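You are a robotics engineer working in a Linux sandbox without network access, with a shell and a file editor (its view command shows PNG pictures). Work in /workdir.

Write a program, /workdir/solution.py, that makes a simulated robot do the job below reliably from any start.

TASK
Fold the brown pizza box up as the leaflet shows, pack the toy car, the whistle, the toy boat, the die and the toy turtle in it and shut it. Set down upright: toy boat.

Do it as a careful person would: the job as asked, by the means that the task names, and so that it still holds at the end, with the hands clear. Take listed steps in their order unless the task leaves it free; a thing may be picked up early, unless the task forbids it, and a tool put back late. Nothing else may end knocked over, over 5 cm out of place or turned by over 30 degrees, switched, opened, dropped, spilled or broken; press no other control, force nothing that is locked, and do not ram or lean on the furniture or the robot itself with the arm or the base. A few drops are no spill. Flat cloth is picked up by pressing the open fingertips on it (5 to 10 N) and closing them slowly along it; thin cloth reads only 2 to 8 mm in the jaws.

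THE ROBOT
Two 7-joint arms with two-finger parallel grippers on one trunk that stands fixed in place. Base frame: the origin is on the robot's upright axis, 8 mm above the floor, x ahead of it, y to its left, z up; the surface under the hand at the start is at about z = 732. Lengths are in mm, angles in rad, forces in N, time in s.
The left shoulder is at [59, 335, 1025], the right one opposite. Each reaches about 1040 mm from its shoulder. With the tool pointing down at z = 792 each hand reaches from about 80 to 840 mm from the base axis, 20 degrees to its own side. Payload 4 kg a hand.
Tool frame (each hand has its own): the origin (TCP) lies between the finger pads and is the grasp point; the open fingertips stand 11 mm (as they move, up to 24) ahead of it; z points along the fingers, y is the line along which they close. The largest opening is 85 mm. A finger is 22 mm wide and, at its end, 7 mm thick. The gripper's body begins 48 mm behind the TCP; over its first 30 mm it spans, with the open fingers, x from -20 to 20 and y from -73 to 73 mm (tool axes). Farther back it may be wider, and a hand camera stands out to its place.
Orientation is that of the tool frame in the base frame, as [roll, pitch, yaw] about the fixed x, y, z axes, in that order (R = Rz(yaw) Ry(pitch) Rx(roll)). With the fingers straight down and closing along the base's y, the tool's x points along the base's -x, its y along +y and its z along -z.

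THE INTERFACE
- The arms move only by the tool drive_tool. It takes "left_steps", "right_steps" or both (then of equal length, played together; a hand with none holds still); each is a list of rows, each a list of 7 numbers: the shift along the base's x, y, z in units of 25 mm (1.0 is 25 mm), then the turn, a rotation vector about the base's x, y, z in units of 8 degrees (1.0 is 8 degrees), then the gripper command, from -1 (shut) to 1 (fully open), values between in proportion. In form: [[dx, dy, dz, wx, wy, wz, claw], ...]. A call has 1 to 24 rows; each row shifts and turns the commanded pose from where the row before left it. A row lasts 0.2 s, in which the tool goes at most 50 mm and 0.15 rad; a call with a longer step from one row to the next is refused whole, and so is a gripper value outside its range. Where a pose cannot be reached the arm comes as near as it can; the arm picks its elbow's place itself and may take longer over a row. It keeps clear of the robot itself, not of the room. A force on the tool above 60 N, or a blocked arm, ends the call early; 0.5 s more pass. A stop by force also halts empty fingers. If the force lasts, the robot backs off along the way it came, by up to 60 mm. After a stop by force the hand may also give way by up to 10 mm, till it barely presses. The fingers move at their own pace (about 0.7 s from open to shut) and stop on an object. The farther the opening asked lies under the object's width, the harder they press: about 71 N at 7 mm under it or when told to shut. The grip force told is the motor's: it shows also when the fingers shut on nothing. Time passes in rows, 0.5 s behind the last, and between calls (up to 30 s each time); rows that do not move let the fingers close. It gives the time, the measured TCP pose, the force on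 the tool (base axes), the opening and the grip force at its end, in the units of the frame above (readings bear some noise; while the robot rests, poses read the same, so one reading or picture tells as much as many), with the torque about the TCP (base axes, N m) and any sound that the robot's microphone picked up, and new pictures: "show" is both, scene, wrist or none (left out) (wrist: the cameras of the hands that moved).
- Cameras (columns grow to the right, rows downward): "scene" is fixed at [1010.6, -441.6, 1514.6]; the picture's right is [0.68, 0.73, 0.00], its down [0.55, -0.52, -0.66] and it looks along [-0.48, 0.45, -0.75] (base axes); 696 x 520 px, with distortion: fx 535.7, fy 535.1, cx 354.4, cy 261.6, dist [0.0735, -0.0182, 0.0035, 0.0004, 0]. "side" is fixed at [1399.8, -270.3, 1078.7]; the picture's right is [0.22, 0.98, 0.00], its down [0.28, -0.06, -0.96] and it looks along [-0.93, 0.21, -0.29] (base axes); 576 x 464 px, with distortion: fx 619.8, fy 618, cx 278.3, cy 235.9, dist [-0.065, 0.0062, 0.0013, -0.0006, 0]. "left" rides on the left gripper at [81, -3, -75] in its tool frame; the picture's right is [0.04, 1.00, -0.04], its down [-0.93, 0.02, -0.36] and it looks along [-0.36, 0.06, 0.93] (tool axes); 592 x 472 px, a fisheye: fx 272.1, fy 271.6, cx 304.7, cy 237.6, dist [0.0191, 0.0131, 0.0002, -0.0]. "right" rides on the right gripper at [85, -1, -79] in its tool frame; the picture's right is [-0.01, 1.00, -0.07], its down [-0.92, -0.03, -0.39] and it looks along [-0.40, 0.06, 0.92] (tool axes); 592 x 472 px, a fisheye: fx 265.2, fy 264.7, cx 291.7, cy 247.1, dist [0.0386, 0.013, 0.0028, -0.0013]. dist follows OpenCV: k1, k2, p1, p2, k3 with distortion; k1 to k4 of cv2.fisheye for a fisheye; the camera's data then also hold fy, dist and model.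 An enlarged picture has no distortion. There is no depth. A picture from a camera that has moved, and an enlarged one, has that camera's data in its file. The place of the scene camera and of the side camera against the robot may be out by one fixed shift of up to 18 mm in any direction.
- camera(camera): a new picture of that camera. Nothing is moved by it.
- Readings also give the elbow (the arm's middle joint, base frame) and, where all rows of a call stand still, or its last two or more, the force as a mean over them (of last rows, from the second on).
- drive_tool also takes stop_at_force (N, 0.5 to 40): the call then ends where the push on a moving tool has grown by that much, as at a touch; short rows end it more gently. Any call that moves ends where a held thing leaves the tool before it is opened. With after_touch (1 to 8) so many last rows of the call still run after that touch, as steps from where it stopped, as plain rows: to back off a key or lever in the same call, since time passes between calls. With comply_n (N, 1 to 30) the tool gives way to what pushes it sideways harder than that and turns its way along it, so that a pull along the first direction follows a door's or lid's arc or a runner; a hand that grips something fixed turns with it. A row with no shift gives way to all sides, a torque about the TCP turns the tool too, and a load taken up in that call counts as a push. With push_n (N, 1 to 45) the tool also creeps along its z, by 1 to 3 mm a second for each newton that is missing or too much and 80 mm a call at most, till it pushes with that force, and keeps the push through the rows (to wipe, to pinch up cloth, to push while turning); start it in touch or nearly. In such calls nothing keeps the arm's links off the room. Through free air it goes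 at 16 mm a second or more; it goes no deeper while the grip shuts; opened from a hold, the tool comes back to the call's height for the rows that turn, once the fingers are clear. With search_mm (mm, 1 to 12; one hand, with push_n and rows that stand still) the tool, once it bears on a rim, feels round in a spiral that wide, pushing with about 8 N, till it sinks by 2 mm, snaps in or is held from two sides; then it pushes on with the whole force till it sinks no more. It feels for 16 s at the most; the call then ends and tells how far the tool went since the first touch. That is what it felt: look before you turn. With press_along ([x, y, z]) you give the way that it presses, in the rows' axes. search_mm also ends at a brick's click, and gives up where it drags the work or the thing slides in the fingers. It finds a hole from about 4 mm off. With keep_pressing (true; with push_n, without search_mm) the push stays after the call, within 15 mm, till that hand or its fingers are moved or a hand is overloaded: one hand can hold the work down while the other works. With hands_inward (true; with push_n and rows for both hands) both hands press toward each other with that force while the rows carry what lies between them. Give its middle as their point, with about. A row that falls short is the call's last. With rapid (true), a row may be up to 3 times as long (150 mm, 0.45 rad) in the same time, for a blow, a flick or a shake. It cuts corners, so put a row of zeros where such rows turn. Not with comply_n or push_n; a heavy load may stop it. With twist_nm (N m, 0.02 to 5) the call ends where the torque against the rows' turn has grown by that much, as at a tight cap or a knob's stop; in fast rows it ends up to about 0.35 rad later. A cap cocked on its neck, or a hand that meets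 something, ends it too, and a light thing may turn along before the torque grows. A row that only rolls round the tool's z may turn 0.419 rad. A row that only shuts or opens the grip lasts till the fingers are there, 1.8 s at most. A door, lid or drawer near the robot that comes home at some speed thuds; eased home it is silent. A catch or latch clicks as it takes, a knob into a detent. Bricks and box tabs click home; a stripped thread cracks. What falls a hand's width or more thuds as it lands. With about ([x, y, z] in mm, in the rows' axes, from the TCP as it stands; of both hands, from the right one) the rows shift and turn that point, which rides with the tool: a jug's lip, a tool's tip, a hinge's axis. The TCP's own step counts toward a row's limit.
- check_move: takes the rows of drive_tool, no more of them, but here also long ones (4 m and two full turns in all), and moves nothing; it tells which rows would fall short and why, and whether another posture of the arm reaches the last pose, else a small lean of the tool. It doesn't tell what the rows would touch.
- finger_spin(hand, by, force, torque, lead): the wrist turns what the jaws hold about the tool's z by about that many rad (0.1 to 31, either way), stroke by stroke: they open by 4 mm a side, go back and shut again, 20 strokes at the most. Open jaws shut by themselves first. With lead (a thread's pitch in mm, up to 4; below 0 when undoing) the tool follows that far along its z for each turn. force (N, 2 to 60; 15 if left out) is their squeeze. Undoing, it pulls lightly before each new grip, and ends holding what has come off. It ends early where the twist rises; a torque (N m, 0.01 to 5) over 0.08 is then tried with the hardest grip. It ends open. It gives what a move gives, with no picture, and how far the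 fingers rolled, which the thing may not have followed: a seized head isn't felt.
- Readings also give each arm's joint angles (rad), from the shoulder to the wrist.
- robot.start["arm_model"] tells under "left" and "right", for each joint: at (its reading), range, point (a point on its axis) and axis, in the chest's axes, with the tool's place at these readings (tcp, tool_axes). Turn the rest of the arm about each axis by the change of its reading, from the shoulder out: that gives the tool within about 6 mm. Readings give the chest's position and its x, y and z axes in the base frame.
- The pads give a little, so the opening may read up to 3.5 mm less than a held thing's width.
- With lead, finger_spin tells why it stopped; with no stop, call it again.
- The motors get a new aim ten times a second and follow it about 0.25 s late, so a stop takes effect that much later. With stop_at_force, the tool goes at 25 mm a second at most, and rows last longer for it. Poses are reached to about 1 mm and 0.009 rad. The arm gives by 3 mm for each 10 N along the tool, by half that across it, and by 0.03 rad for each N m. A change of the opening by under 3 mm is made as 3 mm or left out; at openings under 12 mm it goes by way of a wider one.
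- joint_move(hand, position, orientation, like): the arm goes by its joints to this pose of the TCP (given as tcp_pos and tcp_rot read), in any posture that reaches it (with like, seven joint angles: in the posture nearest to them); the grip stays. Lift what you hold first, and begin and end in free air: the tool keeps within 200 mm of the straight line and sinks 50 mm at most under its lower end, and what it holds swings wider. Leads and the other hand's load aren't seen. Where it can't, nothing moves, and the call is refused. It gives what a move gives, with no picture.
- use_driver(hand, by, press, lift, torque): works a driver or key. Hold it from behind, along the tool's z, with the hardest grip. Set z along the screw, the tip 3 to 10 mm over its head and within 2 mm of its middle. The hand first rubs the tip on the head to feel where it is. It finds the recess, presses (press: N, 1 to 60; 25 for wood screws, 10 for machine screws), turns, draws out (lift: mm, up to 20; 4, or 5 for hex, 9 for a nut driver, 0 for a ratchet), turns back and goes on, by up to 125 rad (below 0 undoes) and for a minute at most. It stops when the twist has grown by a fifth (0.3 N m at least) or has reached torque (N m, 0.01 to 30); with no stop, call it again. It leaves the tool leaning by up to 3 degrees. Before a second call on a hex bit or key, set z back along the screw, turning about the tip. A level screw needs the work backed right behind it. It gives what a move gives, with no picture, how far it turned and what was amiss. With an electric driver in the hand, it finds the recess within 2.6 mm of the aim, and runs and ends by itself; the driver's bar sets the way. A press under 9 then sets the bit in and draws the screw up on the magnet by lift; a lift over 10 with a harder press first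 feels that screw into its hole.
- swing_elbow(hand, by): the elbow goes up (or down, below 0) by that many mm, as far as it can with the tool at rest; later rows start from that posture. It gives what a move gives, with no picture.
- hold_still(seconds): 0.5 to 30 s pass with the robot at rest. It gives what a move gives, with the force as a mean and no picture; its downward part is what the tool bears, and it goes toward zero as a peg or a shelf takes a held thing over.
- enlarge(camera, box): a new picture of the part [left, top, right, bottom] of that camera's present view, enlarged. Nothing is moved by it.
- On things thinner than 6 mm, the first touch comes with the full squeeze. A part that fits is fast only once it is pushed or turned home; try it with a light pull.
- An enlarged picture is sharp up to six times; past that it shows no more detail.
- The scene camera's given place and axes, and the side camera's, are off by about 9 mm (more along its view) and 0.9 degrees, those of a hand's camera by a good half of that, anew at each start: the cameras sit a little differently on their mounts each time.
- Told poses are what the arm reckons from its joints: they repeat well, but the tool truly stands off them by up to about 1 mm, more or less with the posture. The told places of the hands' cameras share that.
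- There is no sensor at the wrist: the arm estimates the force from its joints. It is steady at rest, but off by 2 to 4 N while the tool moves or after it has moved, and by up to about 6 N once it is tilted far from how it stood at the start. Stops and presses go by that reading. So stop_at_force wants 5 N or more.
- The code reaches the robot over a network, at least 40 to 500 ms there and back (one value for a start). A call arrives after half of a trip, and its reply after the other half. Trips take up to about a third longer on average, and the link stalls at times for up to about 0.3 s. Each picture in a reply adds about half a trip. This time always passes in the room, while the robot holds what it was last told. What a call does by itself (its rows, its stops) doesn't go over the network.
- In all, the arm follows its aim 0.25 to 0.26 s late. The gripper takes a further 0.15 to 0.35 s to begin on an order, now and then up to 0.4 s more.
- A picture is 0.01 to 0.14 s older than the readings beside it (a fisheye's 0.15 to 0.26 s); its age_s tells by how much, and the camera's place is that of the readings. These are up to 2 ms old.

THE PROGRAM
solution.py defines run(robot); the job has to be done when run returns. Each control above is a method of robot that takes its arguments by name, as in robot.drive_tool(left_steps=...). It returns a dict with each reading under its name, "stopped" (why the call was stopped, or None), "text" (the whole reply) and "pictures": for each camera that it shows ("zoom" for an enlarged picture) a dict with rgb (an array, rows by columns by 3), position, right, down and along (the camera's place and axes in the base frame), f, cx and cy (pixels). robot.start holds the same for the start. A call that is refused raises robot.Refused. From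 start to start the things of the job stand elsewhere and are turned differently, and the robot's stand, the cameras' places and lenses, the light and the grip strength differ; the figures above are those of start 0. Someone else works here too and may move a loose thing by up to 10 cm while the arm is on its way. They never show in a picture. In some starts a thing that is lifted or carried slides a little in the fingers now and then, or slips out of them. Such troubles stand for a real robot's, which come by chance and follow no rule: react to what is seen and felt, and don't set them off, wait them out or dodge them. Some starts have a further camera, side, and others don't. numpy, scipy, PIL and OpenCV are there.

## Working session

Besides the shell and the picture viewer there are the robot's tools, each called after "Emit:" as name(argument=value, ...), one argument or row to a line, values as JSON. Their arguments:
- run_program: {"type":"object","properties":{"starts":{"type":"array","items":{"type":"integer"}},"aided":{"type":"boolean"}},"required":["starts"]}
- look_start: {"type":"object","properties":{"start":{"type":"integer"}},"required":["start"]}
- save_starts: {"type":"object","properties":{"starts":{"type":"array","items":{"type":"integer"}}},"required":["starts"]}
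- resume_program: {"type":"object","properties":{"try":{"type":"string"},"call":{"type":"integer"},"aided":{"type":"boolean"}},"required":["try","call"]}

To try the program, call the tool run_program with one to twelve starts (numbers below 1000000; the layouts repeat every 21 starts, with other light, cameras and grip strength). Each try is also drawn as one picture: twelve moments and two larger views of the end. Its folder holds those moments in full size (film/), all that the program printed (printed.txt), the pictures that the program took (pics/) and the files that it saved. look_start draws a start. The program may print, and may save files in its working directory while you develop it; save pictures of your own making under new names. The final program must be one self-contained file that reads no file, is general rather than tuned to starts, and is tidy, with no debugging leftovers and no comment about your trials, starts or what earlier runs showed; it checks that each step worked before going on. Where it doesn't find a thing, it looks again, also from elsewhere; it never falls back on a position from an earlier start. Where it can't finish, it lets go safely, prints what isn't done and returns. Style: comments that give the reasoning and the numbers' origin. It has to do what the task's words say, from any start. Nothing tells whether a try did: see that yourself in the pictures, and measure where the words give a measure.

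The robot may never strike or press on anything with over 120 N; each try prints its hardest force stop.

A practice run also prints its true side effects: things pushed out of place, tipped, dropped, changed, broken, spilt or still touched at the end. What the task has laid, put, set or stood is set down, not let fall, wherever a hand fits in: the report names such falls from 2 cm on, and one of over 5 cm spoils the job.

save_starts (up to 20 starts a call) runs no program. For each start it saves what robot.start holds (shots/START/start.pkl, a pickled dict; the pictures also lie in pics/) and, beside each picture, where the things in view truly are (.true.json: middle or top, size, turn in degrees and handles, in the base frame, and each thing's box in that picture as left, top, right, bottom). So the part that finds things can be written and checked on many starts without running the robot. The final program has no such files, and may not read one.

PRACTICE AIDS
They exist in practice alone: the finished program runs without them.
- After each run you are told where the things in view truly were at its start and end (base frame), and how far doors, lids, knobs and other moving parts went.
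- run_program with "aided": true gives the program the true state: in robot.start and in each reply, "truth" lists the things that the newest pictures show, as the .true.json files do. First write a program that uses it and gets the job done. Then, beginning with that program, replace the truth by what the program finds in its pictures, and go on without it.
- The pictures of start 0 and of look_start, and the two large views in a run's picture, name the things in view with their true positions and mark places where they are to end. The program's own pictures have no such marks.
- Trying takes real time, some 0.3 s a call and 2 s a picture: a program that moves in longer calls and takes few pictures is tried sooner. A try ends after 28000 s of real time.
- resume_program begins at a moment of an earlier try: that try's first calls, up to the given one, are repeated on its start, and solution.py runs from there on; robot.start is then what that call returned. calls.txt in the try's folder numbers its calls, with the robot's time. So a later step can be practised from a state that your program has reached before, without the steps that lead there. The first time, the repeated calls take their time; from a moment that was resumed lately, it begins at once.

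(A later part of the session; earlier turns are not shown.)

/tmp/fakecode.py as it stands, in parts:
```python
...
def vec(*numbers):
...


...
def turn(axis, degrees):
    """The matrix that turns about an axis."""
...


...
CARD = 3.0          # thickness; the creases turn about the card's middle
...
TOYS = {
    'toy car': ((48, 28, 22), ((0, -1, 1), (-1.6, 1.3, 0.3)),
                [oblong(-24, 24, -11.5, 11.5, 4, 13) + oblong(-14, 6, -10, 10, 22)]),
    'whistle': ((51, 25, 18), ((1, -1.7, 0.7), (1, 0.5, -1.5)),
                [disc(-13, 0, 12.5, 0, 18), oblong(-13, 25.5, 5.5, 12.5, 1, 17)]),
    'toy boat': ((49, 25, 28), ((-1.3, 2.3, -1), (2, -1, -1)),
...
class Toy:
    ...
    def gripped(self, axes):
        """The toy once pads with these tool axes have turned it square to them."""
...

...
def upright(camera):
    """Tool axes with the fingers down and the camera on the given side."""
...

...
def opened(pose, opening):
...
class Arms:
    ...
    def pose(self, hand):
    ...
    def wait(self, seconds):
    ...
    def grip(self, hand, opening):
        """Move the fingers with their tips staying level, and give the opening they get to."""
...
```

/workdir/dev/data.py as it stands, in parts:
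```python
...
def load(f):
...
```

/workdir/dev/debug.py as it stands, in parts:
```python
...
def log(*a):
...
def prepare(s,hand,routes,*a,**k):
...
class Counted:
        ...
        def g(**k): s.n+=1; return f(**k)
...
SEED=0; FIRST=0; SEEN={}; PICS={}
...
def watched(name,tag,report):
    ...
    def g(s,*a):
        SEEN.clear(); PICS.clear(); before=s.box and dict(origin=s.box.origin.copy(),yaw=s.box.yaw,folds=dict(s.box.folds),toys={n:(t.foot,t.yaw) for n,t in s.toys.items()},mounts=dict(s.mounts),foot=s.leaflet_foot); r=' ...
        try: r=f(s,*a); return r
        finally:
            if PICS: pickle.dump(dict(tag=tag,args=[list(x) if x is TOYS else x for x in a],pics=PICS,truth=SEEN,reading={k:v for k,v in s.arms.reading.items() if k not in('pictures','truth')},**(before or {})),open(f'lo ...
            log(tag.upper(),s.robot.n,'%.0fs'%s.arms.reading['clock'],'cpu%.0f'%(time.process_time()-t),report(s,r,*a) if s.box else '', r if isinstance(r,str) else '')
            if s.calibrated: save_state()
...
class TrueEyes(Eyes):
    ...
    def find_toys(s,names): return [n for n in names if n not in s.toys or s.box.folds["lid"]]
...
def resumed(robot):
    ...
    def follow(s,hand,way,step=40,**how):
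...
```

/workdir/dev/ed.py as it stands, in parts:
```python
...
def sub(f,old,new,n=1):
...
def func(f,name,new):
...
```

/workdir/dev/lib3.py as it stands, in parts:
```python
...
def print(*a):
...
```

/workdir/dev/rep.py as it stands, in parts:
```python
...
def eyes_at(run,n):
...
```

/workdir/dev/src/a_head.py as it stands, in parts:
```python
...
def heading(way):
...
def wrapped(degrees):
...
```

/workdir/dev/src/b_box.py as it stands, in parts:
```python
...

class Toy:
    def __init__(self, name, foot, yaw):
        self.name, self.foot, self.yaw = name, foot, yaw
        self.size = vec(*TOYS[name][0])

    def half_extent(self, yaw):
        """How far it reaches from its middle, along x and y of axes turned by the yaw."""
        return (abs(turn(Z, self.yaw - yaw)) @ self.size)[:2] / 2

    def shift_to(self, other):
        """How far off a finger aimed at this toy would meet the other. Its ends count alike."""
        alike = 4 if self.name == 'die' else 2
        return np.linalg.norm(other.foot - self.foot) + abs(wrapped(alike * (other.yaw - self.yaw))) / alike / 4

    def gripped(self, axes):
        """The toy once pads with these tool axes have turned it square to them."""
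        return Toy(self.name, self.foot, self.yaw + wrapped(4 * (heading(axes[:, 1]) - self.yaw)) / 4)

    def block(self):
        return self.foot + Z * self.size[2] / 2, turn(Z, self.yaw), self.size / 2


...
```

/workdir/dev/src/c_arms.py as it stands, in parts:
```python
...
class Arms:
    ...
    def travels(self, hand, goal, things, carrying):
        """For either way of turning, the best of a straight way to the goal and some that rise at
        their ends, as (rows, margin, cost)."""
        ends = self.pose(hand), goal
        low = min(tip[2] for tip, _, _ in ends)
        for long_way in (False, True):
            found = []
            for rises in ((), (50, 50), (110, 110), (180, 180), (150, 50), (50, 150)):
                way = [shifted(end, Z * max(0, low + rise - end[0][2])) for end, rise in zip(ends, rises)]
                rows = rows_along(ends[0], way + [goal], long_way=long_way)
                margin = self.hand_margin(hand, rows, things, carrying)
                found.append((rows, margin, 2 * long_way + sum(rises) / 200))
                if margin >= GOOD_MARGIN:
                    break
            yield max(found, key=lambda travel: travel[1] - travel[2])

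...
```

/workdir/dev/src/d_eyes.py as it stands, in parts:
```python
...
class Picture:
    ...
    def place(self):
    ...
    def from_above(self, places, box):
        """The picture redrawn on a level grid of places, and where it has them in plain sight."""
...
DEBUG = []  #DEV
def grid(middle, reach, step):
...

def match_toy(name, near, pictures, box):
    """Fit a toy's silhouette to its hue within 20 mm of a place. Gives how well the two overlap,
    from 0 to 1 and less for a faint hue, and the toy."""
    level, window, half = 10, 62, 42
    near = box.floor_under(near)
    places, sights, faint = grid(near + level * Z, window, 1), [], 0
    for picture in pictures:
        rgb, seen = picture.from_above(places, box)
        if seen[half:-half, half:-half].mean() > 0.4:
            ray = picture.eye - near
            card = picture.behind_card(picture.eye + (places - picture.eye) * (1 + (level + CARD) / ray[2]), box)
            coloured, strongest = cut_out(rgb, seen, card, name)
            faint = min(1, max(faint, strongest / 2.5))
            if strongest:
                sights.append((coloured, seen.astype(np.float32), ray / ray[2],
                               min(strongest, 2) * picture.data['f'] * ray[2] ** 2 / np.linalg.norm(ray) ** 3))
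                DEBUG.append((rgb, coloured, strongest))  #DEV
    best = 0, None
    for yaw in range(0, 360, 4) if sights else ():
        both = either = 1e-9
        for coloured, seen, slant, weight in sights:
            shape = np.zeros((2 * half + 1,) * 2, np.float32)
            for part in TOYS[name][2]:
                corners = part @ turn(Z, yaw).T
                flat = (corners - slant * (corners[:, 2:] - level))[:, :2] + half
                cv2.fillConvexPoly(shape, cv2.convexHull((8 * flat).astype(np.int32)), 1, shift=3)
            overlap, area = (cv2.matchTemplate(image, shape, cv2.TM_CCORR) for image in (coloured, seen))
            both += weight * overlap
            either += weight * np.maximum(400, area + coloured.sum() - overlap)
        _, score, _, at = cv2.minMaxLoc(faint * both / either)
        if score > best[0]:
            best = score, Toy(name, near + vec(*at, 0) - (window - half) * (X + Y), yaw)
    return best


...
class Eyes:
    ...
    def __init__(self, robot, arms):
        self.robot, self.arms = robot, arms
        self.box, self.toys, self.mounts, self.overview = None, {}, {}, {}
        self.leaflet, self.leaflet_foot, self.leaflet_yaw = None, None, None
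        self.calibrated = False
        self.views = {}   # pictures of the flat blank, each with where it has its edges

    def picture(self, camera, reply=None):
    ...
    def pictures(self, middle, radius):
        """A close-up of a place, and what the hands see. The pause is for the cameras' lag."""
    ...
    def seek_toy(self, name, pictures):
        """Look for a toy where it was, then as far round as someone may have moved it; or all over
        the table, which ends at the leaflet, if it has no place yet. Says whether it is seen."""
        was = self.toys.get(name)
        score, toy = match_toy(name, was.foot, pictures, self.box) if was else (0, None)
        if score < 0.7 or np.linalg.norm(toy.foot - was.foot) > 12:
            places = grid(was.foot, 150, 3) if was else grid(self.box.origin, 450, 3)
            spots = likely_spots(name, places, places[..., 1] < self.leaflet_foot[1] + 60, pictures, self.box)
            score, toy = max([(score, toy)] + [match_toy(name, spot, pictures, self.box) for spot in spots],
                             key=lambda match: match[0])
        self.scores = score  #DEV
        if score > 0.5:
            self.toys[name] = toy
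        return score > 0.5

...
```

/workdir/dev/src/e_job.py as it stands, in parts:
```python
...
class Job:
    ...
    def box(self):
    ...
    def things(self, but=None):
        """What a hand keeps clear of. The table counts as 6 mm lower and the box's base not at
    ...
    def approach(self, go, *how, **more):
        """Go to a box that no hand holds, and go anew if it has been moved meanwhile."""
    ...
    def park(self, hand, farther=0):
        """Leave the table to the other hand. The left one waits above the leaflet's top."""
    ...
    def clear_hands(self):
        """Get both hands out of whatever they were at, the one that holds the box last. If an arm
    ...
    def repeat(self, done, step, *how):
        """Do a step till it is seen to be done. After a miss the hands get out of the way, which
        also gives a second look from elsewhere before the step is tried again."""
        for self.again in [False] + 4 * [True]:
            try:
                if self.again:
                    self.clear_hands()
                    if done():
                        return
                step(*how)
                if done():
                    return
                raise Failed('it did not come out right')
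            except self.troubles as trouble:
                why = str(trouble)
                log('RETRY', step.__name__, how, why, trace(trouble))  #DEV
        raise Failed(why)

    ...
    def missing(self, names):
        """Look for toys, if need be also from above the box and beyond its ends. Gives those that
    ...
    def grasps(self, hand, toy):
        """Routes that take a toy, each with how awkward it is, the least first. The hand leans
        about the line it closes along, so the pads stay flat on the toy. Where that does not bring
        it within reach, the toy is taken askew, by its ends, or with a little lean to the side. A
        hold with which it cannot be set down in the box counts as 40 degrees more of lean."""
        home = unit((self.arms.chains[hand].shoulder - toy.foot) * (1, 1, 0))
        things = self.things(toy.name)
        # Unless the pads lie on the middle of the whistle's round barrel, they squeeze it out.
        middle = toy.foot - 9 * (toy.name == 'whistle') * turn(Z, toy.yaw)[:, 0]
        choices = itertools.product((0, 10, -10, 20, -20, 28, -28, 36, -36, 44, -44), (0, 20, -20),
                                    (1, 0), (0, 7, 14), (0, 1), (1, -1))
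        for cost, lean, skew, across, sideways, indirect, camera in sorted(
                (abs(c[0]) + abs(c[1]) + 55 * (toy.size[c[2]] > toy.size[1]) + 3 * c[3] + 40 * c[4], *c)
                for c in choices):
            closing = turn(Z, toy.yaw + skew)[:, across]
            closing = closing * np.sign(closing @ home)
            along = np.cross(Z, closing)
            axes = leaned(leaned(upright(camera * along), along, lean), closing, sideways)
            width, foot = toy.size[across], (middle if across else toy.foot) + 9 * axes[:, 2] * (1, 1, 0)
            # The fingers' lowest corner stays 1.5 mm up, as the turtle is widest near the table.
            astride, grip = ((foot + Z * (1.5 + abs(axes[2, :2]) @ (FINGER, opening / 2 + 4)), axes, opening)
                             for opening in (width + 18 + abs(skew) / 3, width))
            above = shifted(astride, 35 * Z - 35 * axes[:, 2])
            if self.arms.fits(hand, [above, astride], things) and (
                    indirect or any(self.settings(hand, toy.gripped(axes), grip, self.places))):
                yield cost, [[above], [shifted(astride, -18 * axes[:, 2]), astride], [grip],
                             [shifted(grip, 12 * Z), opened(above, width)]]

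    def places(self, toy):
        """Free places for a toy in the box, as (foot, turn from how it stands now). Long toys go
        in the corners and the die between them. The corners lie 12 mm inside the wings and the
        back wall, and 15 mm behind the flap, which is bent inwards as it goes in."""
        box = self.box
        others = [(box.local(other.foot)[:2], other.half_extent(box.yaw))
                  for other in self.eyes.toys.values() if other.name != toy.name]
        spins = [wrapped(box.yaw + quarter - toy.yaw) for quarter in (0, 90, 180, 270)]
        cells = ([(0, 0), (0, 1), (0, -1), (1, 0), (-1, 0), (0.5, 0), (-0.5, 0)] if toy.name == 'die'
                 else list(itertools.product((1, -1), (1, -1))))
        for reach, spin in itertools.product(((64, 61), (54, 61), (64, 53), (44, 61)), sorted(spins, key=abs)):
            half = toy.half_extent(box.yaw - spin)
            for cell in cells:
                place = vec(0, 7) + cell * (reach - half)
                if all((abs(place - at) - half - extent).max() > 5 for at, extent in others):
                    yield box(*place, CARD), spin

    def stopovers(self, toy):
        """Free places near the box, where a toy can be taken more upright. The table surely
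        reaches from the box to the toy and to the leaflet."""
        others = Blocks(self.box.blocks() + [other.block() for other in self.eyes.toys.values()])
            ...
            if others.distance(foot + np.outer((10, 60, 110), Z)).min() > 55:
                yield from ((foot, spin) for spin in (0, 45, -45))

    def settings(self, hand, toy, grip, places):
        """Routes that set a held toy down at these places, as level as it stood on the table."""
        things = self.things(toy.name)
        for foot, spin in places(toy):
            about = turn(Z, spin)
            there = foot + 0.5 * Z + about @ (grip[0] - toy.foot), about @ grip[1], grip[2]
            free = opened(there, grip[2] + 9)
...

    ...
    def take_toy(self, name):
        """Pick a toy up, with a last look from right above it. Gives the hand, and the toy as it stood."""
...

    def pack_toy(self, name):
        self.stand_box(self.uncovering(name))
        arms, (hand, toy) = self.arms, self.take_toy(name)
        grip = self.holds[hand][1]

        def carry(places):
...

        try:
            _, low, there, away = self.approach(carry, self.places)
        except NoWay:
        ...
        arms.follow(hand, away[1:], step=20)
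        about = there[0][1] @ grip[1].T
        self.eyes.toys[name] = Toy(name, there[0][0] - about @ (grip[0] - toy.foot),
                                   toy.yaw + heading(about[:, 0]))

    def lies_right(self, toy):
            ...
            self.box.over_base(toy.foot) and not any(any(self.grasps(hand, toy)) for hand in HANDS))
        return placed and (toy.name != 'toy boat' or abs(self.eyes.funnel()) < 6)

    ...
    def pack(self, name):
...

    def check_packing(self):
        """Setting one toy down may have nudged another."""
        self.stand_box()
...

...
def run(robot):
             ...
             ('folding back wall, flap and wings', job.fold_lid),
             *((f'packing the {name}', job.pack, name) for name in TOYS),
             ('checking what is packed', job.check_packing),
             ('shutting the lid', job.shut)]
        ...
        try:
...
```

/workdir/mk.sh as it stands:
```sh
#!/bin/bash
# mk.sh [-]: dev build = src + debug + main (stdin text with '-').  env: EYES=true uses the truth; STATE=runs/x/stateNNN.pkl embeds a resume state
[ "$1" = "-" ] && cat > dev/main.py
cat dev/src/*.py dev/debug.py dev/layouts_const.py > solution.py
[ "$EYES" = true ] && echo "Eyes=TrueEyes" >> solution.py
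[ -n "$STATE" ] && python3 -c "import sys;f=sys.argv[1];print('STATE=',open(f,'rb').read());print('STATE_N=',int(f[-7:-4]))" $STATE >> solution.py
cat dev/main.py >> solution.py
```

```bash
cd /workdir; for s in "2013 die" "2026 toy.car" "2028 die"; do set -- $s; n=$(grep -n "RETRY pack_toy ('$2" runs/063_start$1/log.txt | head -1 | cut -d: -f1); sed -n "$((n-11)),$((n+9))p" runs/063_start$1/log.txt | grep -v "plan [ht]\|hover\|LOOK" | sed -E 's/oF \[[^]]*\] //; s/ +/ /g' | cut -c1-130; echo; done
```

```text
TOYS 455 876s cpu0 die[603. 184.] 56 s0.80 
 plan grasp die left 0 score 20 cpu 0
 [458] take_toy<pack_toy l [201.4 -25.4 70.1] err [ 1. 0.9 -1.4] F [-1. 1.4 -2.9] g 41.9 
TOYS 462 892s cpu0 die[602. 184.] 156 s0.79 
 [463] take_toy<pack_toy l [201.6 -25.8 0.1] err [ 1.1 0.5 -1.4] F [-0.1 1.3 0.6] g 41.9 
 [464] pinch<take_toy l [201.5 -25.6 0.2] err [ 1. 0.7 -1.3] F [ 0.5 1. -0.4] g 22.4 
 ! stopped in row 4 (left hand): the held thing left the tool; the commanded pose is now the measured one
 [465] take_toy<pack_toy l [201.3 -26.2 70.5] err [ 0. 0. -0.1] F [-1.3 1.2 -1.6] g 0.0 
RETRY pack_toy ('die',) the left hand was stopped: stopped in row 4 (left hand): the held thing left the tool; the commanded pose 
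 [466] draw_back<let_go l [201.3 -26.3 70.4] err [ 0. -0.1 -0.3] F [-0.7 1.5 -1.6] g 12.2 
 [467] draw_back<let_go l [200.9 -26.2 140.8] err [-0.3 0.1 0.1] F [ 0.3 2.8 -2. ] g 12.2 
TOYS 478 919s cpu1 die[588. 172.] 32 s0.82 
 packed die [204.7 34.9]

 plan grasp car right 0 score 20 cpu 0
 [312] take_toy<pack_toy r [224.8 147.6 71.3] err [-0.4 -0. -0.2] F [ 0.2 0.3 -0.2] g 45.2 
TOYS 316 602s cpu0 car[413. -15.] 292 s0.90 
 [317] take_toy<pack_toy r [225.3 147.3 0.7] err [ 0. -0.3 -0.8] F [1.4 0.1 1.5] g 45.2 
 [318] pinch<take_toy r [224.9 147.2 1.8] err [-0.3 -0.4 0.3] F [ 1. -1. 0.1] g 30.1 
 [319] take_toy<pack_toy r [224.6 147.2 72. ] err [-0.6 -0.4 0.5] F [ 0.9 -1.1 -0.1] g 30.1 
 ! heard: thud | stopped in row 4 (right hand): the held thing left the tool; the commanded pose is now the measured one
 [320] carry<pack_toy r [203.8 135.3 116.7] err [-0. 0. -0.6] F [-0.5 -0.1 -2.6] g 0.0 
 plan FAILED carry<pack_toy right the right hand was stopped: stopped in row 4 (right hand): the held thing left the tool; the com
RETRY pack_toy ('toy car',) the right hand was stopped: stopped in row 4 (right hand): the held thing left the tool; the commanded
 [321] draw_back<let_go r [204. 135.1 117.3] err [ 0.2 -0.1 -0. ] F [-0.6 -1.4 -1.7] g 12.1 
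 [322] draw_back<let_go r [204. 135.2 187. ] err [ 0.1 -0. -0.3] F [ 0.6 -1.4 -2.4] g 12.1 
TOYS 333 628s cpu1 car[406. -8.] 308 s0.88 
 packed toy car [254.6 174.7]

 [431] take_toy<pack_toy l [ 203.2 -333.1 68.1] err [-1.7 0.7 -1.3] F [-1.4 -1. -0.5] g 24.5 
 plan FAILED carry<pack_toy left the left hand has no clear way
 [432] carry<pack_toy l [ 85.2 -162.1 73. ] err [-1. -0.5 1.1] F [ 0.3 -0.6 -2.2] g 24.5 
 plan carry<pack_toy left score 16 rank 3 rows 9 swing 0 cpu 0.1
 [433] pack_toy<pack l [ 84.7 -161.1 22.3] err [-1.5 0.5 0.4] F [ 0.3 -0.4 -2.3] g 24.5 
 [434] pack_toy<pack l [ 85. -161.5 9.7] err [-1.2 0.1 -0.2] F [ 1.9 -1.7 -2.2] g 24.5 
 [435] pack_toy<pack l [ 85.3 -160.9 10.3] err [-0.9 0.7 0.4] F [ 1.8 -1.7 -2. ] g 34.1 
 [436] pack_toy<pack l [ 84.8 -160.9 71.8] err [-1.4 0.7 -0.1] F [ 0.3 -0.4 -3.6] g 34.1 
TOYS 444 711s cpu0 die[734. -71.] 44 s0.84 
 packed die [106.2 180.8]
RETRY pack_toy ('die',) it did not come out right 
TOYS 454 720s cpu0 die[733. -71.] 132 s0.91 
 packed die [106.2 180.1]
TOYS 458 723s cpu1 die[733. -71.] 40 s0.91 
```

```bash
cd /workdir; grep -n "plan grasp\|^TOYS\|^LOOK" runs/063_start2024/log.txt | grep -B3 -m1 "plan grasp" | cut -c1-100; grep -n "def toy_report" -A8 dev/debug.py | cut -c1-260; python3 -c "
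import json
print([t for t in json.load(open('shots/7/pics/000_scene.true.json'))['things'] if 'boat' in t['name']])"
```

```text
210:LOOK 286 565s cpu4 [589.7 -94.  740.3] 90.0 ag[50. 45.] ba=42 w-=58 
219:LOOK 299 604s cpu3 [589.9 -93.6 740.3] 89.8 ag[50. 45.] ba=43 w-=94 
222:TOYS 305 613s cpu0   car[343.  82.] 284 s0.82 
225:   plan grasp  car right 0 score 20 cpu 0
104:def toy_report(s,r,names=TOYS):
105-    o=''
106-    for n in names:
107-        if n in s.toys:
108-            t=s.toys[n]; o+=f" {n[-4:]}{t.foot[:2].round()} {t.yaw:.0f}"; m=90 if n=='die' else 180
109-            if n in SEEN: o+=f" err{(t.foot-SEEN[n]['centre'])[:2].round()} {(t.yaw-SEEN[n]['yaw']+m/2)%m-m/2:.0f} t{SEEN[n]['tilt']}"
110-    return o+(f' s{s.scores:.2f}' if np.ndim(s.scores)==0 else '')+(f' MISSING {r}' if r else '')
111-for _n,_t,_r in (('first_look','first',box_report),('keep_view','view',box_report),('calibrate','cal',lambda s,r,*a:box_report(s,r,0)+toy_report(s,0)),('look','look',box_report),('find_toys','toys',toy_report),('funnel','funnel',lambda s,r:r)): watched(_n,
112-class TrueEyes(Eyes):
[{'name': 'toy boat', 'centre': [410.0, 49.0, 746.0], 'size': [47.0, 25.0, 26.0], 'yaw': 158.0, 'tilt': 0, 'foot_top_z': [733.0, 759.0], 'box': [406, 215, 421, 239]}]
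```

```bash
cd /workdir; STATE=runs/063_start2024/state305.pkl ./mk.sh - <<'E'
def main(robot):
    J=resumed(robot); A=J.arms
    for name in ('toy turtle','toy car','whistle','toy boat'):
        for lean in (0,0,0,25,60):
            try:
                hand,toy=J.take_toy(name)
                tip,axes,op=A.pose(hand)
                long=turn(Z,toy.yaw)[:,0]
                A.prepare(hand,([[(tip+35*Z,turn(long,s*lean)@axes,op)]] for s in (1,-1)),J.things(),touching=False,carrying=True)
                A.follow(hand,[opened(A.pose(hand),op+15)]); del J.holds[hand]; A.wait(1)
                J.park(hand); log('DROP',name,lean); J.missing([name])
                if SEEN[name]['tilt']>30: break
            except J.troubles as e:
                log('DROP failed',name,e); J.clear_hands(); break
    J.eyes.find_toys(TOYS)
E
```

```text
(no output)
```

Emit:
resume_program(
  try="063_start2024",
  call=305,
  aided=true,
)

```text
start 2024: the program ran to its end; ended at 781 s after 100 calls; force stops 0; side effects: order car was dropped, not set down; order boat was dropped, not set down; order whistle was dropped, not set down; order turtle was dropped, not set down; toy car was let fall 8 cm into its place; whistle was let fall 8 cm into its place; picture: runs/067_start2024/film.png
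truly, at the start (base frame, mm): brown pizza box middle [544.0, -66.0, 742.0], turned 106.0 degrees; toy car middle [341.0, 80.0, 752.0], turned -85.0 degrees; brown pizza box inside top [543.0, -67.0, 744.0], turned 106.0 degrees; whistle middle [834.0, -15.0, 750.0], turned 14.0 degrees; toy boat middle [738.0, 101.0, 754.0], turned -169.0 degrees; die middle [765.0, -60.0, 752.0], turned 90.0 degrees; toy turtle middle [505.0, 74.0, 751.0], turned -162.0 degrees; brown pizza box left back ear middle [476.0, -193.0, 742.0], turned to 0.0 degrees (shut 90.0, open 0.0); brown pizza box left side middle [573.0, -164.0, 742.0], turned to 0.0 degrees (shut 90.0, open 0.0); brown pizza box back wall middle [446.0, -95.0, 742.0], turned to -0.0 degrees (shut 90.0, open 0.0); brown pizza box left lid wing middle [377.0, -212.0, 742.0], turned to 0.0 degrees (shut 90.0, open 0.0); brown pizza box left front ear middle [673.0, -135.0, 742.0], turned to -0.0 degrees (shut 90.0, open 0.0); box leaflet middle [646.0, 258.0, 873.0], turned 5.0 degrees; brown pizza box lid middle [353.0, -123.0, 742.0], turned to -0.0 degrees (shut 90.0, open 0.0); brown pizza box front wall middle [643.0, -37.0, 742.0], turned to -0.0 degrees (shut 90.0, open 0.0); brown pizza box right back ear middle [418.0, 3.0, 742.0], turned to 0.0 degrees (shut 90.0, open 0.0)
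truly, at the end (base frame, mm): brown pizza box middle [590.0, -93.0, 742.0], turned 90.0 degrees; toy car middle [361.0, 49.0, 755.0], turned 106.0 degrees; brown pizza box inside top [588.0, -93.0, 744.0], turned 90.0 degrees; whistle middle [701.0, -14.0, 752.0], turned 5.0 degrees; toy boat middle [611.0, 113.0, 753.0], turned 31.0 degrees; die middle [765.0, -60.0, 752.0], turned 90.0 degrees; toy turtle middle [578.0, 117.0, 751.0], turned 30.0 degrees; brown pizza box left lid wing middle [427.0, -169.0, 832.0], turned to 96.2 degrees (shut 90.0, open 0.0); box leaflet middle [646.0, 258.0, 873.0], turned 5.0 degrees; brown pizza box lid flap middle [365.0, -94.0, 885.0], turned to 63.6 degrees (shut 90.0, open 0.0); brown pizza box left back ear middle [512.0, -152.0, 763.0], turned to 90.0 degrees (shut 90.0, open 0.0); folded orange t-shirt middle [459.0, 472.0, 772.0], turned 96.0 degrees; brown pizza box left side middle [590.0, -175.0, 763.0], turned to 88.6 degrees (shut 90.0, open 0.0); brown pizza box right lid wing middle [427.0, -18.0, 832.0], turned to 96.4 degrees (shut 90.0, open 0.0); brown pizza box lid middle [419.0, -94.0, 819.0], turned to 0.1 degrees (shut 90.0, open 0.0); folded orange t-shirt middle [450.0, 467.0, 751.0], turned 94.0 degrees
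truly, parts that move: brown pizza box left back ear turns from 90 (shut) to 0 (open) degrees: 0 at the start, -27.8 to 158.1 on the way, 90 at the end; brown pizza box left side turns from 90 (shut) to 0 (open) degrees: 0 at the start, 0 to 145.9 on the way, 88.6 at the end; brown pizza box back wall turns from 90 (shut) to 0 (open) degrees: -0 at the start, -1.7 to 40.8 on the way, 40.7 at the end; brown pizza box left lid wing turns from 90 (shut) to 0 (open) degrees: 0 at the start, 0 to 162.9 on the way, 96.2 at the end; brown pizza box left front ear turns from 90 (shut) to 0 (open) degrees: -0 at the start, -27.8 to 151.1 on the way, 89.5 at the end; brown pizza box lid turns from 90 (shut) to 0 (open) degrees: -0 at the start, -1.3 to 7 on the way, 0.1 at the end; brown pizza box front wall turns from 90 (shut) to 0 (open) degrees: -0 at the start, -0 to 90.6 on the way, 89.4 at the end; brown pizza box right back ear turns from 90 (shut) to 0 (open) degrees: 0 at the start, -14 to 156.8 on the way, 89.8 at the end
```

```bash
cd /workdir; grep -A1 "^DROP\|STUCK" runs/067*/log.txt | grep -v "^--" | cut -c1-120 | paste - - | sed -E 's/ +/ /g'; tail -1 runs/067*/log.txt | cut -c1-300
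```

```text
DROP toy turtle 0	TOYS 328 656s cpu1 rtle[566. 124.] 168 err[-12. 7.] -42 t180 s0.77 
DROP toy car 0	TOYS 351 694s cpu1 car[356. 51.] 132 err[-5. 2.] 26 t90 s0.82 
DROP whistle 0	TOYS 374 740s cpu1 stle[700. -19.] 348 err[-1. -5.] -17 t90 s0.74 
DROP toy boat 0	TOYS 401 776s cpu1 boat[614. 107.] 28 err[ 3. -6.] -3 t90 s0.64 
TOYS 405 780s cpu3   car[361.  45.] 280 err[-0. -4.] -6 t90 stle[701. -19.] 348 err[-0. -5.] -17 t90 boat[614. 107.] 32 err[ 3. -6.] 1 t90 die[764. -60.] 0 err[-1. -0.] 0 t0 rtle[572. 116.] 276 err[-6. -1.] 66 t180 s0.56 
```

```bash
cd /workdir/dev; export OMP_NUM_THREADS=1; cat > t21.py <<'E'
from rep import *
rows=[]
for n,at in ((328,(578,117)),(351,(361,49)),(374,(701,-14)),(401,(611,113))):
    E,d=eyes_at('067',n); ims=[]; foot=vec(*at,E.box.origin[2])
    for p in E.pictures(foot,130):
        pl=grid(foot+10*Z,50,0.5); rgb,seen=p.from_above(pl,E.box); im=rgb[...,::-1].copy(); im[~seen]//=2
        cv2.circle(im,(100,100),2,(255,255,255),-1); ims.append(im)
    rows.append(np.hstack(ims))
cv2.imwrite('/tmp/show.png',np.hstack([np.vstack(rows[:2]),np.vstack(rows[2:])]))
E
python3 t21.py
```

```text
(no output)
```

View /tmp/show.png

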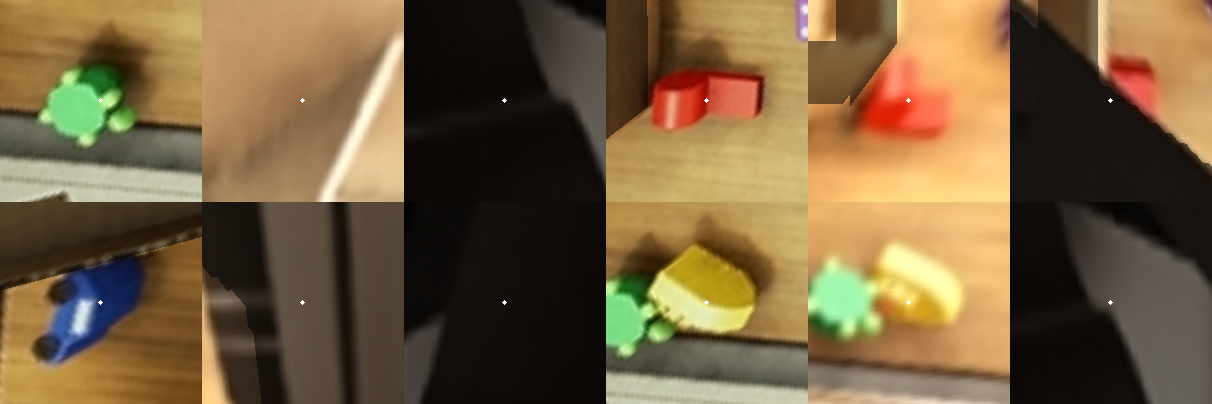

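```bash
cd /workdir/dev; cp -r src /tmp/src_before_roll; python3 - <<'E'
from ed import *
sub('b','''class Toy:
    def __init__(self, name, foot, yaw):
        self.name, self.foot, self.yaw = name, foot, yaw
        self.size = vec(*TOYS[name][0])
''','''class Toy:
    """A toy at rest. After a fall it may lie rolled over, by quarter turns about its length."""

    def __init__(self, name, foot, yaw, roll=0):
        self.name, self.foot, self.yaw, self.roll = name, foot, yaw, roll
        self.axes, self.size = turn(Z, yaw) @ turn(X, roll), abs(turn(X, roll) @ TOYS[name][0])
        self.middle = foot + Z * self.size[2] / 2
        self.capsized = name == 'toy boat' and roll != 0

    def parts(self):
        size, _, parts = TOYS[self.name]
        return [self.middle + (part - Z * size[2] / 2) @ self.axes.T for part in parts]
''')
sub('b','''        return np.linalg.norm(other.foot - self.foot) + abs(wrapped(alike * (other.yaw - self.yaw))) / alike / 4
''','''        return (np.linalg.norm(other.foot - self.foot) + abs(wrapped(alike * (other.yaw - self.yaw))) / alike / 4
                + 5 * (other.axes[:, 2] @ self.axes[:, 2] < 0.5))
''')
sub('b','''self.yaw + wrapped(4 * (heading(axes[:, 1]) - self.yaw)) / 4)
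''','''self.yaw + wrapped(4 * (heading(axes[:, 1]) - self.yaw)) / 4, self.roll)

    def carried(self, grip, pose):
        """The toy once a hand that took it in the one pose has set it down in the other."""
        about = pose[1] @ grip[1].T
        axes, middle = about @ self.axes, pose[0] + about @ (self.middle - grip[0])
        roll = 90 * round(heading((axes[2, 2], axes[2, 1])) / 90)
        return Toy(self.name, middle + self.foot - self.middle, heading(axes[:, 0]), roll)
''')
sub('b',"return self.foot + Z * self.size[2] / 2, turn(Z, self.yaw), self.size / 2","return self.middle, turn(Z, self.yaw), self.size / 2")
sub('d','''def match_toy(name, near, pictures, box):
    """Fit a toy's silhouette to its hue within 20 mm of a place. Gives how well the two overlap,
    from 0 to 1 and less for a faint hue, and the toy."""''','''def match_toy(name, rolls, near, pictures, box):
    """Fit a toy's silhouette to its hue within 20 mm of a place. Gives how well the two overlap,
    from 0 to 1 and less for a faint hue, and the toy. In doubt it stands upright."""''')
sub('d',"    for yaw in range(0, 360, 4) if sights else ():\n        both = either = 1e-9\n","    for roll, yaw in itertools.product(rolls, range(0, 360, 4)) if sights else ():\n        parts, both, either = Toy(name, np.zeros(3), yaw, roll).parts(), 1e-9, 1e-9\n")
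sub('d','''            for part in TOYS[name][2]:
                corners = part @ turn(Z, yaw).T
''','''            for corners in parts:
''')
sub('d',"cv2.minMaxLoc(faint * both / either)","cv2.minMaxLoc((0.96 if roll else 1) * faint * both / either)")
sub('d',"(window - half) * (X + Y), yaw)","(window - half) * (X + Y), yaw, roll)")
sub('d','''        was = self.toys.get(name)
        score, toy = match_toy(name, was.foot, pictures, self.box) if was else (0, None)''','''        was, rolls = self.toys.get(name), (0, 90, -90, 180) if name in self.tumbled - {'die'} else (0,)
        score, toy = match_toy(name, rolls, was.foot, pictures, self.box) if was else (0, None)''')
sub('d',"match_toy(name, spot, pictures","match_toy(name, rolls, spot, pictures")
sub('d','''        self.calibrated = False
''','''        self.calibrated = False
        self.tumbled = set()   # toys that may have fallen or been knocked over
''')
sub('e','''        hold with which it cannot be set down in the box counts as 40 degrees more of lean."""''','''        hold with which it cannot be set down in the box counts as 40 degrees more of lean; one
        with which a capsized boat cannot be righted comes last."""''')
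sub('e','''        things = self.things(toy.name)
        # Unless''','''        things, detour = self.things(toy.name), 200 if toy.capsized else 40
        # Unless''')
sub('e',"3 * c[3] + 40 * c[4], *c)","3 * c[3] + detour * c[4], *c)")
sub('e',"any(self.settings(hand, toy.gripped(axes), grip, self.places))","any(self.settings(hand, toy.gripped(axes), grip, self.goals))")
sub('e','''        """Free places for a toy in the box, as (foot, turn from how it stands now). Long toys go
        in the corners and the die between them. The corners lie 12 mm inside the wings and the
        back wall, and 15 mm behind the flap, which is bent inwards as it goes in."""''','''        """The toy at each place that is free for it in the box. Long toys go in the corners and
        the die between them. The corners lie 12 mm inside the wings and the back wall, and 15 mm
        behind the flap, which is bent inwards as it goes in."""''')
sub('e',"                    yield box(*place, CARD), spin\n","                    yield Toy(toy.name, box(*place, CARD), toy.yaw + spin, toy.roll)\n")
sub('e','''        """Free places near the box, where a toy can be taken more upright. The table surely
        reaches from the box to the toy and to the leaflet."""''','''        """The toy at free places near the box, where it can be taken better. The table surely
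        reaches from the box to the toy and to the leaflet."""''')
sub('e','''                yield from ((foot, spin) for spin in (0, 45, -45))
''','''                yield from (Toy(toy.name, foot, toy.yaw + spin, toy.roll) for spin in (0, 45, -45))

    def goals(self, toy):
        """Where a toy is to go next. A capsized boat is first rolled back by a quarter turn: held
        by bow and stern, with the hand leaning over from the one side to the other."""
        if not toy.capsized:
            return self.places(toy)
        return (Toy(toy.name, there.foot, there.yaw, toy.roll - 90 * np.sign(toy.roll))
                for there in itertools.chain([toy], self.stopovers(toy)))
''')
sub('e','''        """Routes that set a held toy down at these places, as level as it stood on the table."""''','''        """Routes that set a held toy down at these places."""''')
sub('e','''        for foot, spin in places(toy):
            about = turn(Z, spin)
            there = foot + 0.5 * Z + about @ (grip[0] - toy.foot), about @ grip[1], grip[2]''','''        for goal in places(toy):
            about = goal.axes @ toy.axes.T
            there = goal.middle + 0.5 * Z + about @ (grip[0] - toy.middle), about @ grip[1], grip[2]''')
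sub('e',"self.approach(carry, self.places)","self.approach(carry, self.goals)")
sub('e','''        about = there[0][1] @ grip[1].T
        self.eyes.toys[name] = Toy(name, there[0][0] - about @ (grip[0] - toy.foot),
                                   toy.yaw + heading(about[:, 0]))
''','''        self.eyes.toys[name] = toy.carried(grip, there[0])
''')
sub('e','''    def pack_toy(self, name):
''','''    def pack_toy(self, name):
        if self.again:
            self.eyes.tumbled.add(name)
''')
sub('e',"[False] + 4 * [True]","[False] + 5 * [True]")
sub('e','''    def check_packing(self):
        """Setting one toy down may have nudged another."""''','''    def pack_or_put_off(self, name):
        """A toy that has another one in its way is left till the others are in."""
        try:
            self.pack(name)
        except self.troubles:
            self.clear_hands()

    def finish_packing(self):
        """Pack what has been put off, or nudged when another toy was set down."""''')
sub('e','''job.pack, name) for name in TOYS),
             ('checking what is packed', job.check_packing),''','''job.pack_or_put_off, name) for name in TOYS),
             ('getting every toy into the box', job.finish_packing),''')
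sub('c','''        their ends, as (rows, margin, cost)."""''','''        their ends, as (rows, margin, cost). A toy is carried as low as can be."""''')
sub('c',"for rises in ((), (50, 50),","for rises in ((15, 15) if carrying else (), (50, 50),")
E
grep -n "def heading" -A2 src/a_head.py; grep -n "Toy(" debug.py t*.py | cut -c1-140 | head; cat > t22.py <<'E'
from rep import *
for n,name in ((328,'toy turtle'),(351,'toy car'),(374,'whistle'),(401,'toy boat'),(405,'toy turtle')):
    E,d=eyes_at('067',n); E.tumbled={name}; t=time.time(); m=E.find_toys([name]); T=E.toys.get(name); print(name,m,T.foot.round(),T.yaw,T.roll,round(E.scores,2),round(time.time()-t,1))
E
OMP_NUM_THREADS=1 python3 t22.py
```

```text
56:def heading(way):
57-    return np.degrees(np.arctan2(way[1], way[0]))
58-
debug.py:118:        for n in TOYS: s.toys[n]=Toy(n,vec(*L[n]['centre'][:2],s.box.origin[2]),L[n]['yaw'])
debug.py:132:                    if B.distance(f[None])[0]>30 and 290<f[0]<940 and f[1]<s.leaflet_foot[1]-10 and min(np.linalg.norm(f-t.foot
debug.py:151:    J=Job(robot); vars(J.eyes).update(st['eyes']); J.eyes.box=Box(*st['box']); J.eyes.toys={n:Toy(n,*v) for n,v in st['toys'].i
toy turtle [] [566. 124. 740.] 168 0 0.77 1.0
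toy car [] [362.  47. 740.] 108 90 0.86 1.4
whistle [] [700. -15. 740.] 4 -90 0.82 3.3
toy boat [] [614. 107. 740.] 28 0 0.64 4.0
toy turtle [] [577. 117. 740.] 32 180 0.73 2.4
```

```bash
cd /workdir/dev; cat > t22.py <<'E'
from rep import *
E,d=eyes_at('067',401); foot=vec(611,113,E.box.origin[2]); P=E.pictures(foot,170)
for roll in (0,90,-90,180):
    DEBUG.clear(); s,T=match_toy('toy boat',[roll],foot,P,E.box); print(roll,round(s,2),T.foot.round(),T.yaw)
ims=[]
for (rgb,col,st),p in zip(DEBUG,P):
    a=cv2.resize(rgb[...,::-1].astype(np.uint8),None,fx=3,fy=3); b=cv2.resize(np.dstack([col*255]*3).astype(np.uint8),None,fx=3,fy=3)
    ray=p.eye-foot; sl=ray/ray[2]
    for c in Toy('toy boat',np.zeros(3),31,-90).parts():
        flat=((c-sl*(c[:,2:]-10))[:,:2]+62.5)*3
        for im in (a,b): cv2.polylines(im,[cv2.convexHull(flat.astype(np.int32))],True,(255,0,0))
    ims+=[a[60:-60,60:-60],b[60:-60,60:-60]]
cv2.imwrite('/tmp/show.png',np.hstack(ims))
E
OMP_NUM_THREADS=1 python3 t22.py
```

```text
0 0.64 [614. 108. 740.] 32
90 0.58 [606. 110. 740.] 208
-90 0.61 [612. 113. 740.] 28
180 0.48 [615. 107. 740.] 28
```

View /tmp/show.png

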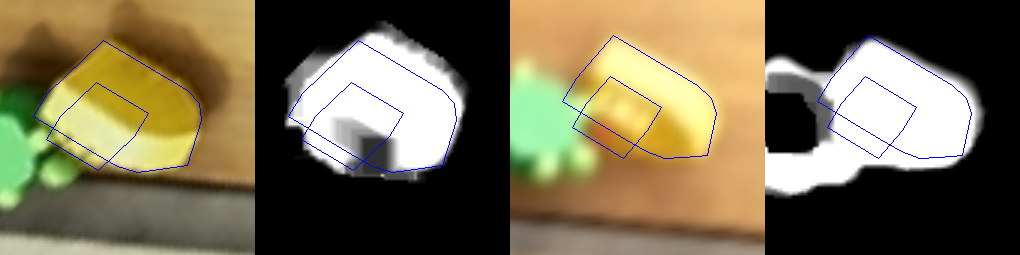

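```bash
cd /workdir/dev; python3 - <<'E'
from ed import *
sub('e',"return placed and (toy.name","return placed and not toy.capsized and (toy.name")
s=open('debug.py').read(); print(s.count('(t.foot,t.yaw)')); open('debug.py','w').write(s.replace('(t.foot,t.yaw)','(t.foot,t.yaw,t.roll)'))
E
sed -n 122,139p debug.py | cut -c1-330
```

```text
2
            if SEED>=1000:
                dy=np.clip(s.box.origin[1]+g.uniform(-40,40),-185,40)-s.box.origin[1]
                s.box=Box(vec(np.clip(s.box.origin[0]+g.uniform(-40,40),490,650),s.box.origin[1]+dy,s.box.origin[2]),np.sign(s.box.yaw)*np.clip(abs(s.box.yaw)+g.uniform(-20,20),55,137))
                s.leaflet_foot=s.leaflet_foot+dy*Y; s.leaflet=leaflet_block(s.leaflet_foot,l['yaw']); s.arms.leaflet=Blocks([s.leaflet])
                for t in s.toys.values(): t.foot=t.foot+dy*Y
                log('BOX',s.box.origin,s.box.yaw,s.leaflet_foot)
            B=Blocks(s.box.blocks()+[s.leaflet])
            for n in TOYS:
                for _ in range(200):
                    f=s.toys[n].foot+g.uniform(0,100)*towards(X,Y,g.uniform(0,360))
                    if B.distance(f[None])[0]>30 and 290<f[0]<940 and f[1]<s.leaflet_foot[1]-10 and min(np.linalg.norm(f-t.foot) for m,t in s.toys.items() if m!=n)>55: s.toys[n]=Toy(n,f,g.uniform(0,360)); break
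            log('TOYS',{n:(t.foot[:2],round(t.yaw)) for n,t in s.toys.items()})
    def keep_view(s,hand): pass
    def check_leaflet(s): pass
    def calibrate(s,table=None): s.calibrated=bool(table)
    def look(s,expect={}): s.box.folds.update(expect)
    def find_toys(s,names): return [n for n in names if n not in s.toys or s.box.folds["lid"]]
    def funnel(s): return 0
```

```bash
cd /workdir/dev; python3 - <<'E'
from ed import *
sub('debug.py',"s.toys[n]=Toy(n,f,g.uniform(0,360)); break","s.toys[n]=Toy(n,f,g.uniform(0,360),90*(n=='toy boat' and 500<=SEED<1000)); break")
E
cd ..; timeout 560 ./fk.sh $(seq 500 520) | cut -c1-1500
```

```text
500 STOP: 12 boat stopover | 501: 1 boat stopover | 502 STOP: 12 boat stopover | 503: 2 boat stopover | 504: 1 boat stopover | 505 STOP: 12 boat stopover | 506 STOP: 12 boat stopover | 507 STOP: 1 boat stopover 1 boat the right hand has no clear way 10 boat the toy boat is not to be seen | 508 STOP: 12 boat stopover | 509 STOP: 12 boat stopover | 510 STOP: 12 boat stopover | 511: 2 boat stopover | 512 STOP: 12 boat stopover | 513: 2 boat stopover | 514 STOP: 12 boat stopover | 515: 1 boat stopover | 516 STOP: 1 boat stopover 1 boat the left hand was stopped: it cannot get there 4 boat the left hand has no clear way | 517 STOP: 12 boat stopover | 518: 1 boat stopover | 519 STOP: 12 boat the right hand has no clear way | 520 STOP: 12 boat stopover | 
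```

```bash
cd /workdir; for i in 500 502 505 507 516 519; do echo == $i; grep -A40 -m1 "plan grasp boat" /tmp/fake$i/log.txt | grep "plan grasp\|FAILED\|why\|\] pinch\|\] draw_back" | head -7 | sed -E 's/err .* g / g /; s/ +/ /g' | cut -c1-130; done
```

```text
== 500
 plan grasp boat right 244 score 20 cpu 0
 [187] pinch<take_toy r [ 101.4 -364. 8.8] g 0 [ 0.2 1.4 -0.4 0.6 0.7 0.4 2.8]
 plan FAILED carry<pack_toy right the right hand has no clear way
 plan grasp boat right 210 score 20 cpu 0
 [200] pinch<take_toy r [ 51.2 -179.6 3.5] g 0 [ 0.2 1.3 -0.2 0.6 0. 1.2 0.8]
 plan FAILED carry<pack_toy right the right hand has no clear way
 [207] draw_back<clear_hands r [ 30.5 -138.1 135.2] g 36.99999999999999 [ 0.2 1. -0.2 0.8 0. 1.2 0.8]
== 502
 plan grasp boat left 140 score 20 cpu 0
 [186] pinch<take_toy l [189.3 -74.8 1.1] g 0 [ 0.6 1.1 0.6 1. -0.6 1.1 -2.3]
 plan FAILED carry<pack_toy left the left hand has no clear way
 [195] draw_back<clear_hands l [141.9 -56.1 134. ] g 36.99999999999999 [ 0.4 0.9 0. 0.9 -0. 1.3 -2.7]
 plan grasp boat right 200 score 20 cpu 0
 [204] pinch<take_toy r [141.9 -56.1 1.6] g 0 [ 0.4 1.3 -0.7 0.6 0.7 1.4 1.5]
 plan FAILED carry<pack_toy right the right hand has no clear way
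== 505
 plan grasp boat right 200 score 20 cpu 0
 [188] pinch<take_toy r [ 185.3 -110.9 1.1] g 0 [ 0.6 1.2 0.6 0.7 -0.6 1.3 0.2]
 plan FAILED carry<pack_toy right the right hand has no clear way
 [197] draw_back<clear_hands r [139. -83.1 134. ] g 36.99999999999999 [ 0.4 0.9 0. 0.9 -0. 1.3 0.1]
 plan grasp boat right 153 score 20 cpu 0
 [203] pinch<take_toy r [139. -83.1 1.6] g 0 [ 0.4 1.1 -0. 1. 0. 1. 0.1]
 plan FAILED carry<pack_toy right the right hand has no clear way
== 507
 plan grasp boat right 200 score 20 cpu 0
 [196] pinch<take_toy r [184.1 170.1 1.1] g 0 [ 0.6 0.9 -0.4 1.6 0.4 0.7 1.3]
 plan FAILED carry<pack_toy right the right hand has no clear way
 [203] draw_back<clear_hands r [138.1 127.5 134. ] g 36.99999999999999 [ 0.5 0.6 -0.2 1.5 0.2 1. 0.8]
 plan grasp boat right 200 score 20 cpu 0
 [211] pinch<take_toy r [138.1 127.5 1.6] g 0 [ 0.6 0.8 -0.2 1.6 0.2 0.7 0.8]
 plan FAILED carry<pack_toy right the right hand has no clear way
== 516
 plan grasp boat left 132 score 20 cpu 0
 [208] pinch<take_toy l [ 231.9 -244.7 8.9] g 0 [ 0.2 1. -0.2 1.3 1.2 0.6 1.4]
 [218] draw_back<clear_hands l [175.9 -34.2 112.4] g 58.0 [-0. 1.6 -0.3 -0.2 -0.4 2.4 2.2]
 plan FAILED hover<park left the left hand has no clear way
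 why 0 work /1 travel far=-5@0 /32 arm j6=-22@0 elb=4@0 leaf17=13@0 /33
 why 8 work /1 travel far=0@0 /34 arm j6=-24@0 elb=2@0 leaf17=12@0 /35
 plan FAILED hover<park left the left hand has no clear way
== 519
 plan grasp boat right inf score 20 cpu 0
 plan FAILED take_toy<pack_toy right the right hand has no clear way
 plan grasp boat right inf score 20 cpu 0
 plan FAILED take_toy<pack_toy right the right hand has no clear way
 plan grasp boat right inf score 20 cpu 0
 plan FAILED take_toy<pack_toy right the right hand has no clear way
 plan grasp boat right inf score 20 cpu 0
```

```bash
cd /workdir/dev; python3 - <<'E'
from ed import *
sub('b',"abs(turn(X, roll) @ TOYS[name][0])","abs(turn(X, roll)) @ TOYS[name][0]")
func('e','goals','''
    def goals(self, toy):
        """Where a toy is to go next. A capsized boat is first rolled back on the table: held by bow
        and stern, with the hand leaning over from one side to the other. It settles on its flat
        bottom from 50 degrees, so the last 28 are left to it; that keeps the camera off the table."""
        if not toy.capsized:
            return self.places(toy)
        return (Toy(toy.name, there.foot, there.yaw, toy.roll - 62 * np.sign(toy.roll))
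                for there in itertools.chain([toy], self.stopovers(toy)))
''')
E
cd ..; timeout 560 ./fk.sh $(seq 500 520) | cut -c1-1500
```

```text
500: 2 boat stopover | 501: 1 boat stopover | 502 STOP: 1 boat stopover 1 boat the left hand was stopped: it cannot get there 4 boat the left hand has no clear way | 503: 2 boat stopover | 504: 1 boat stopover | 505: 1 boat stopover | 506: 1 boat stopover | 507 STOP: 1 boat stopover 1 boat the left hand has no clear way 10 boat the toy boat is not to be seen | 508: 1 boat stopover | 509: 1 boat stopover | 510: 2 boat stopover | 511: 2 boat stopover | 512: 1 boat stopover | 513: 2 boat stopover | 514: 2 boat stopover | 515: 1 boat stopover | 516 STOP: 12 boat stopover | 517: 2 boat stopover | 518: 1 boat stopover | 519 STOP: 12 boat the right hand has no clear way | 520: 1 boat stopover | 
```

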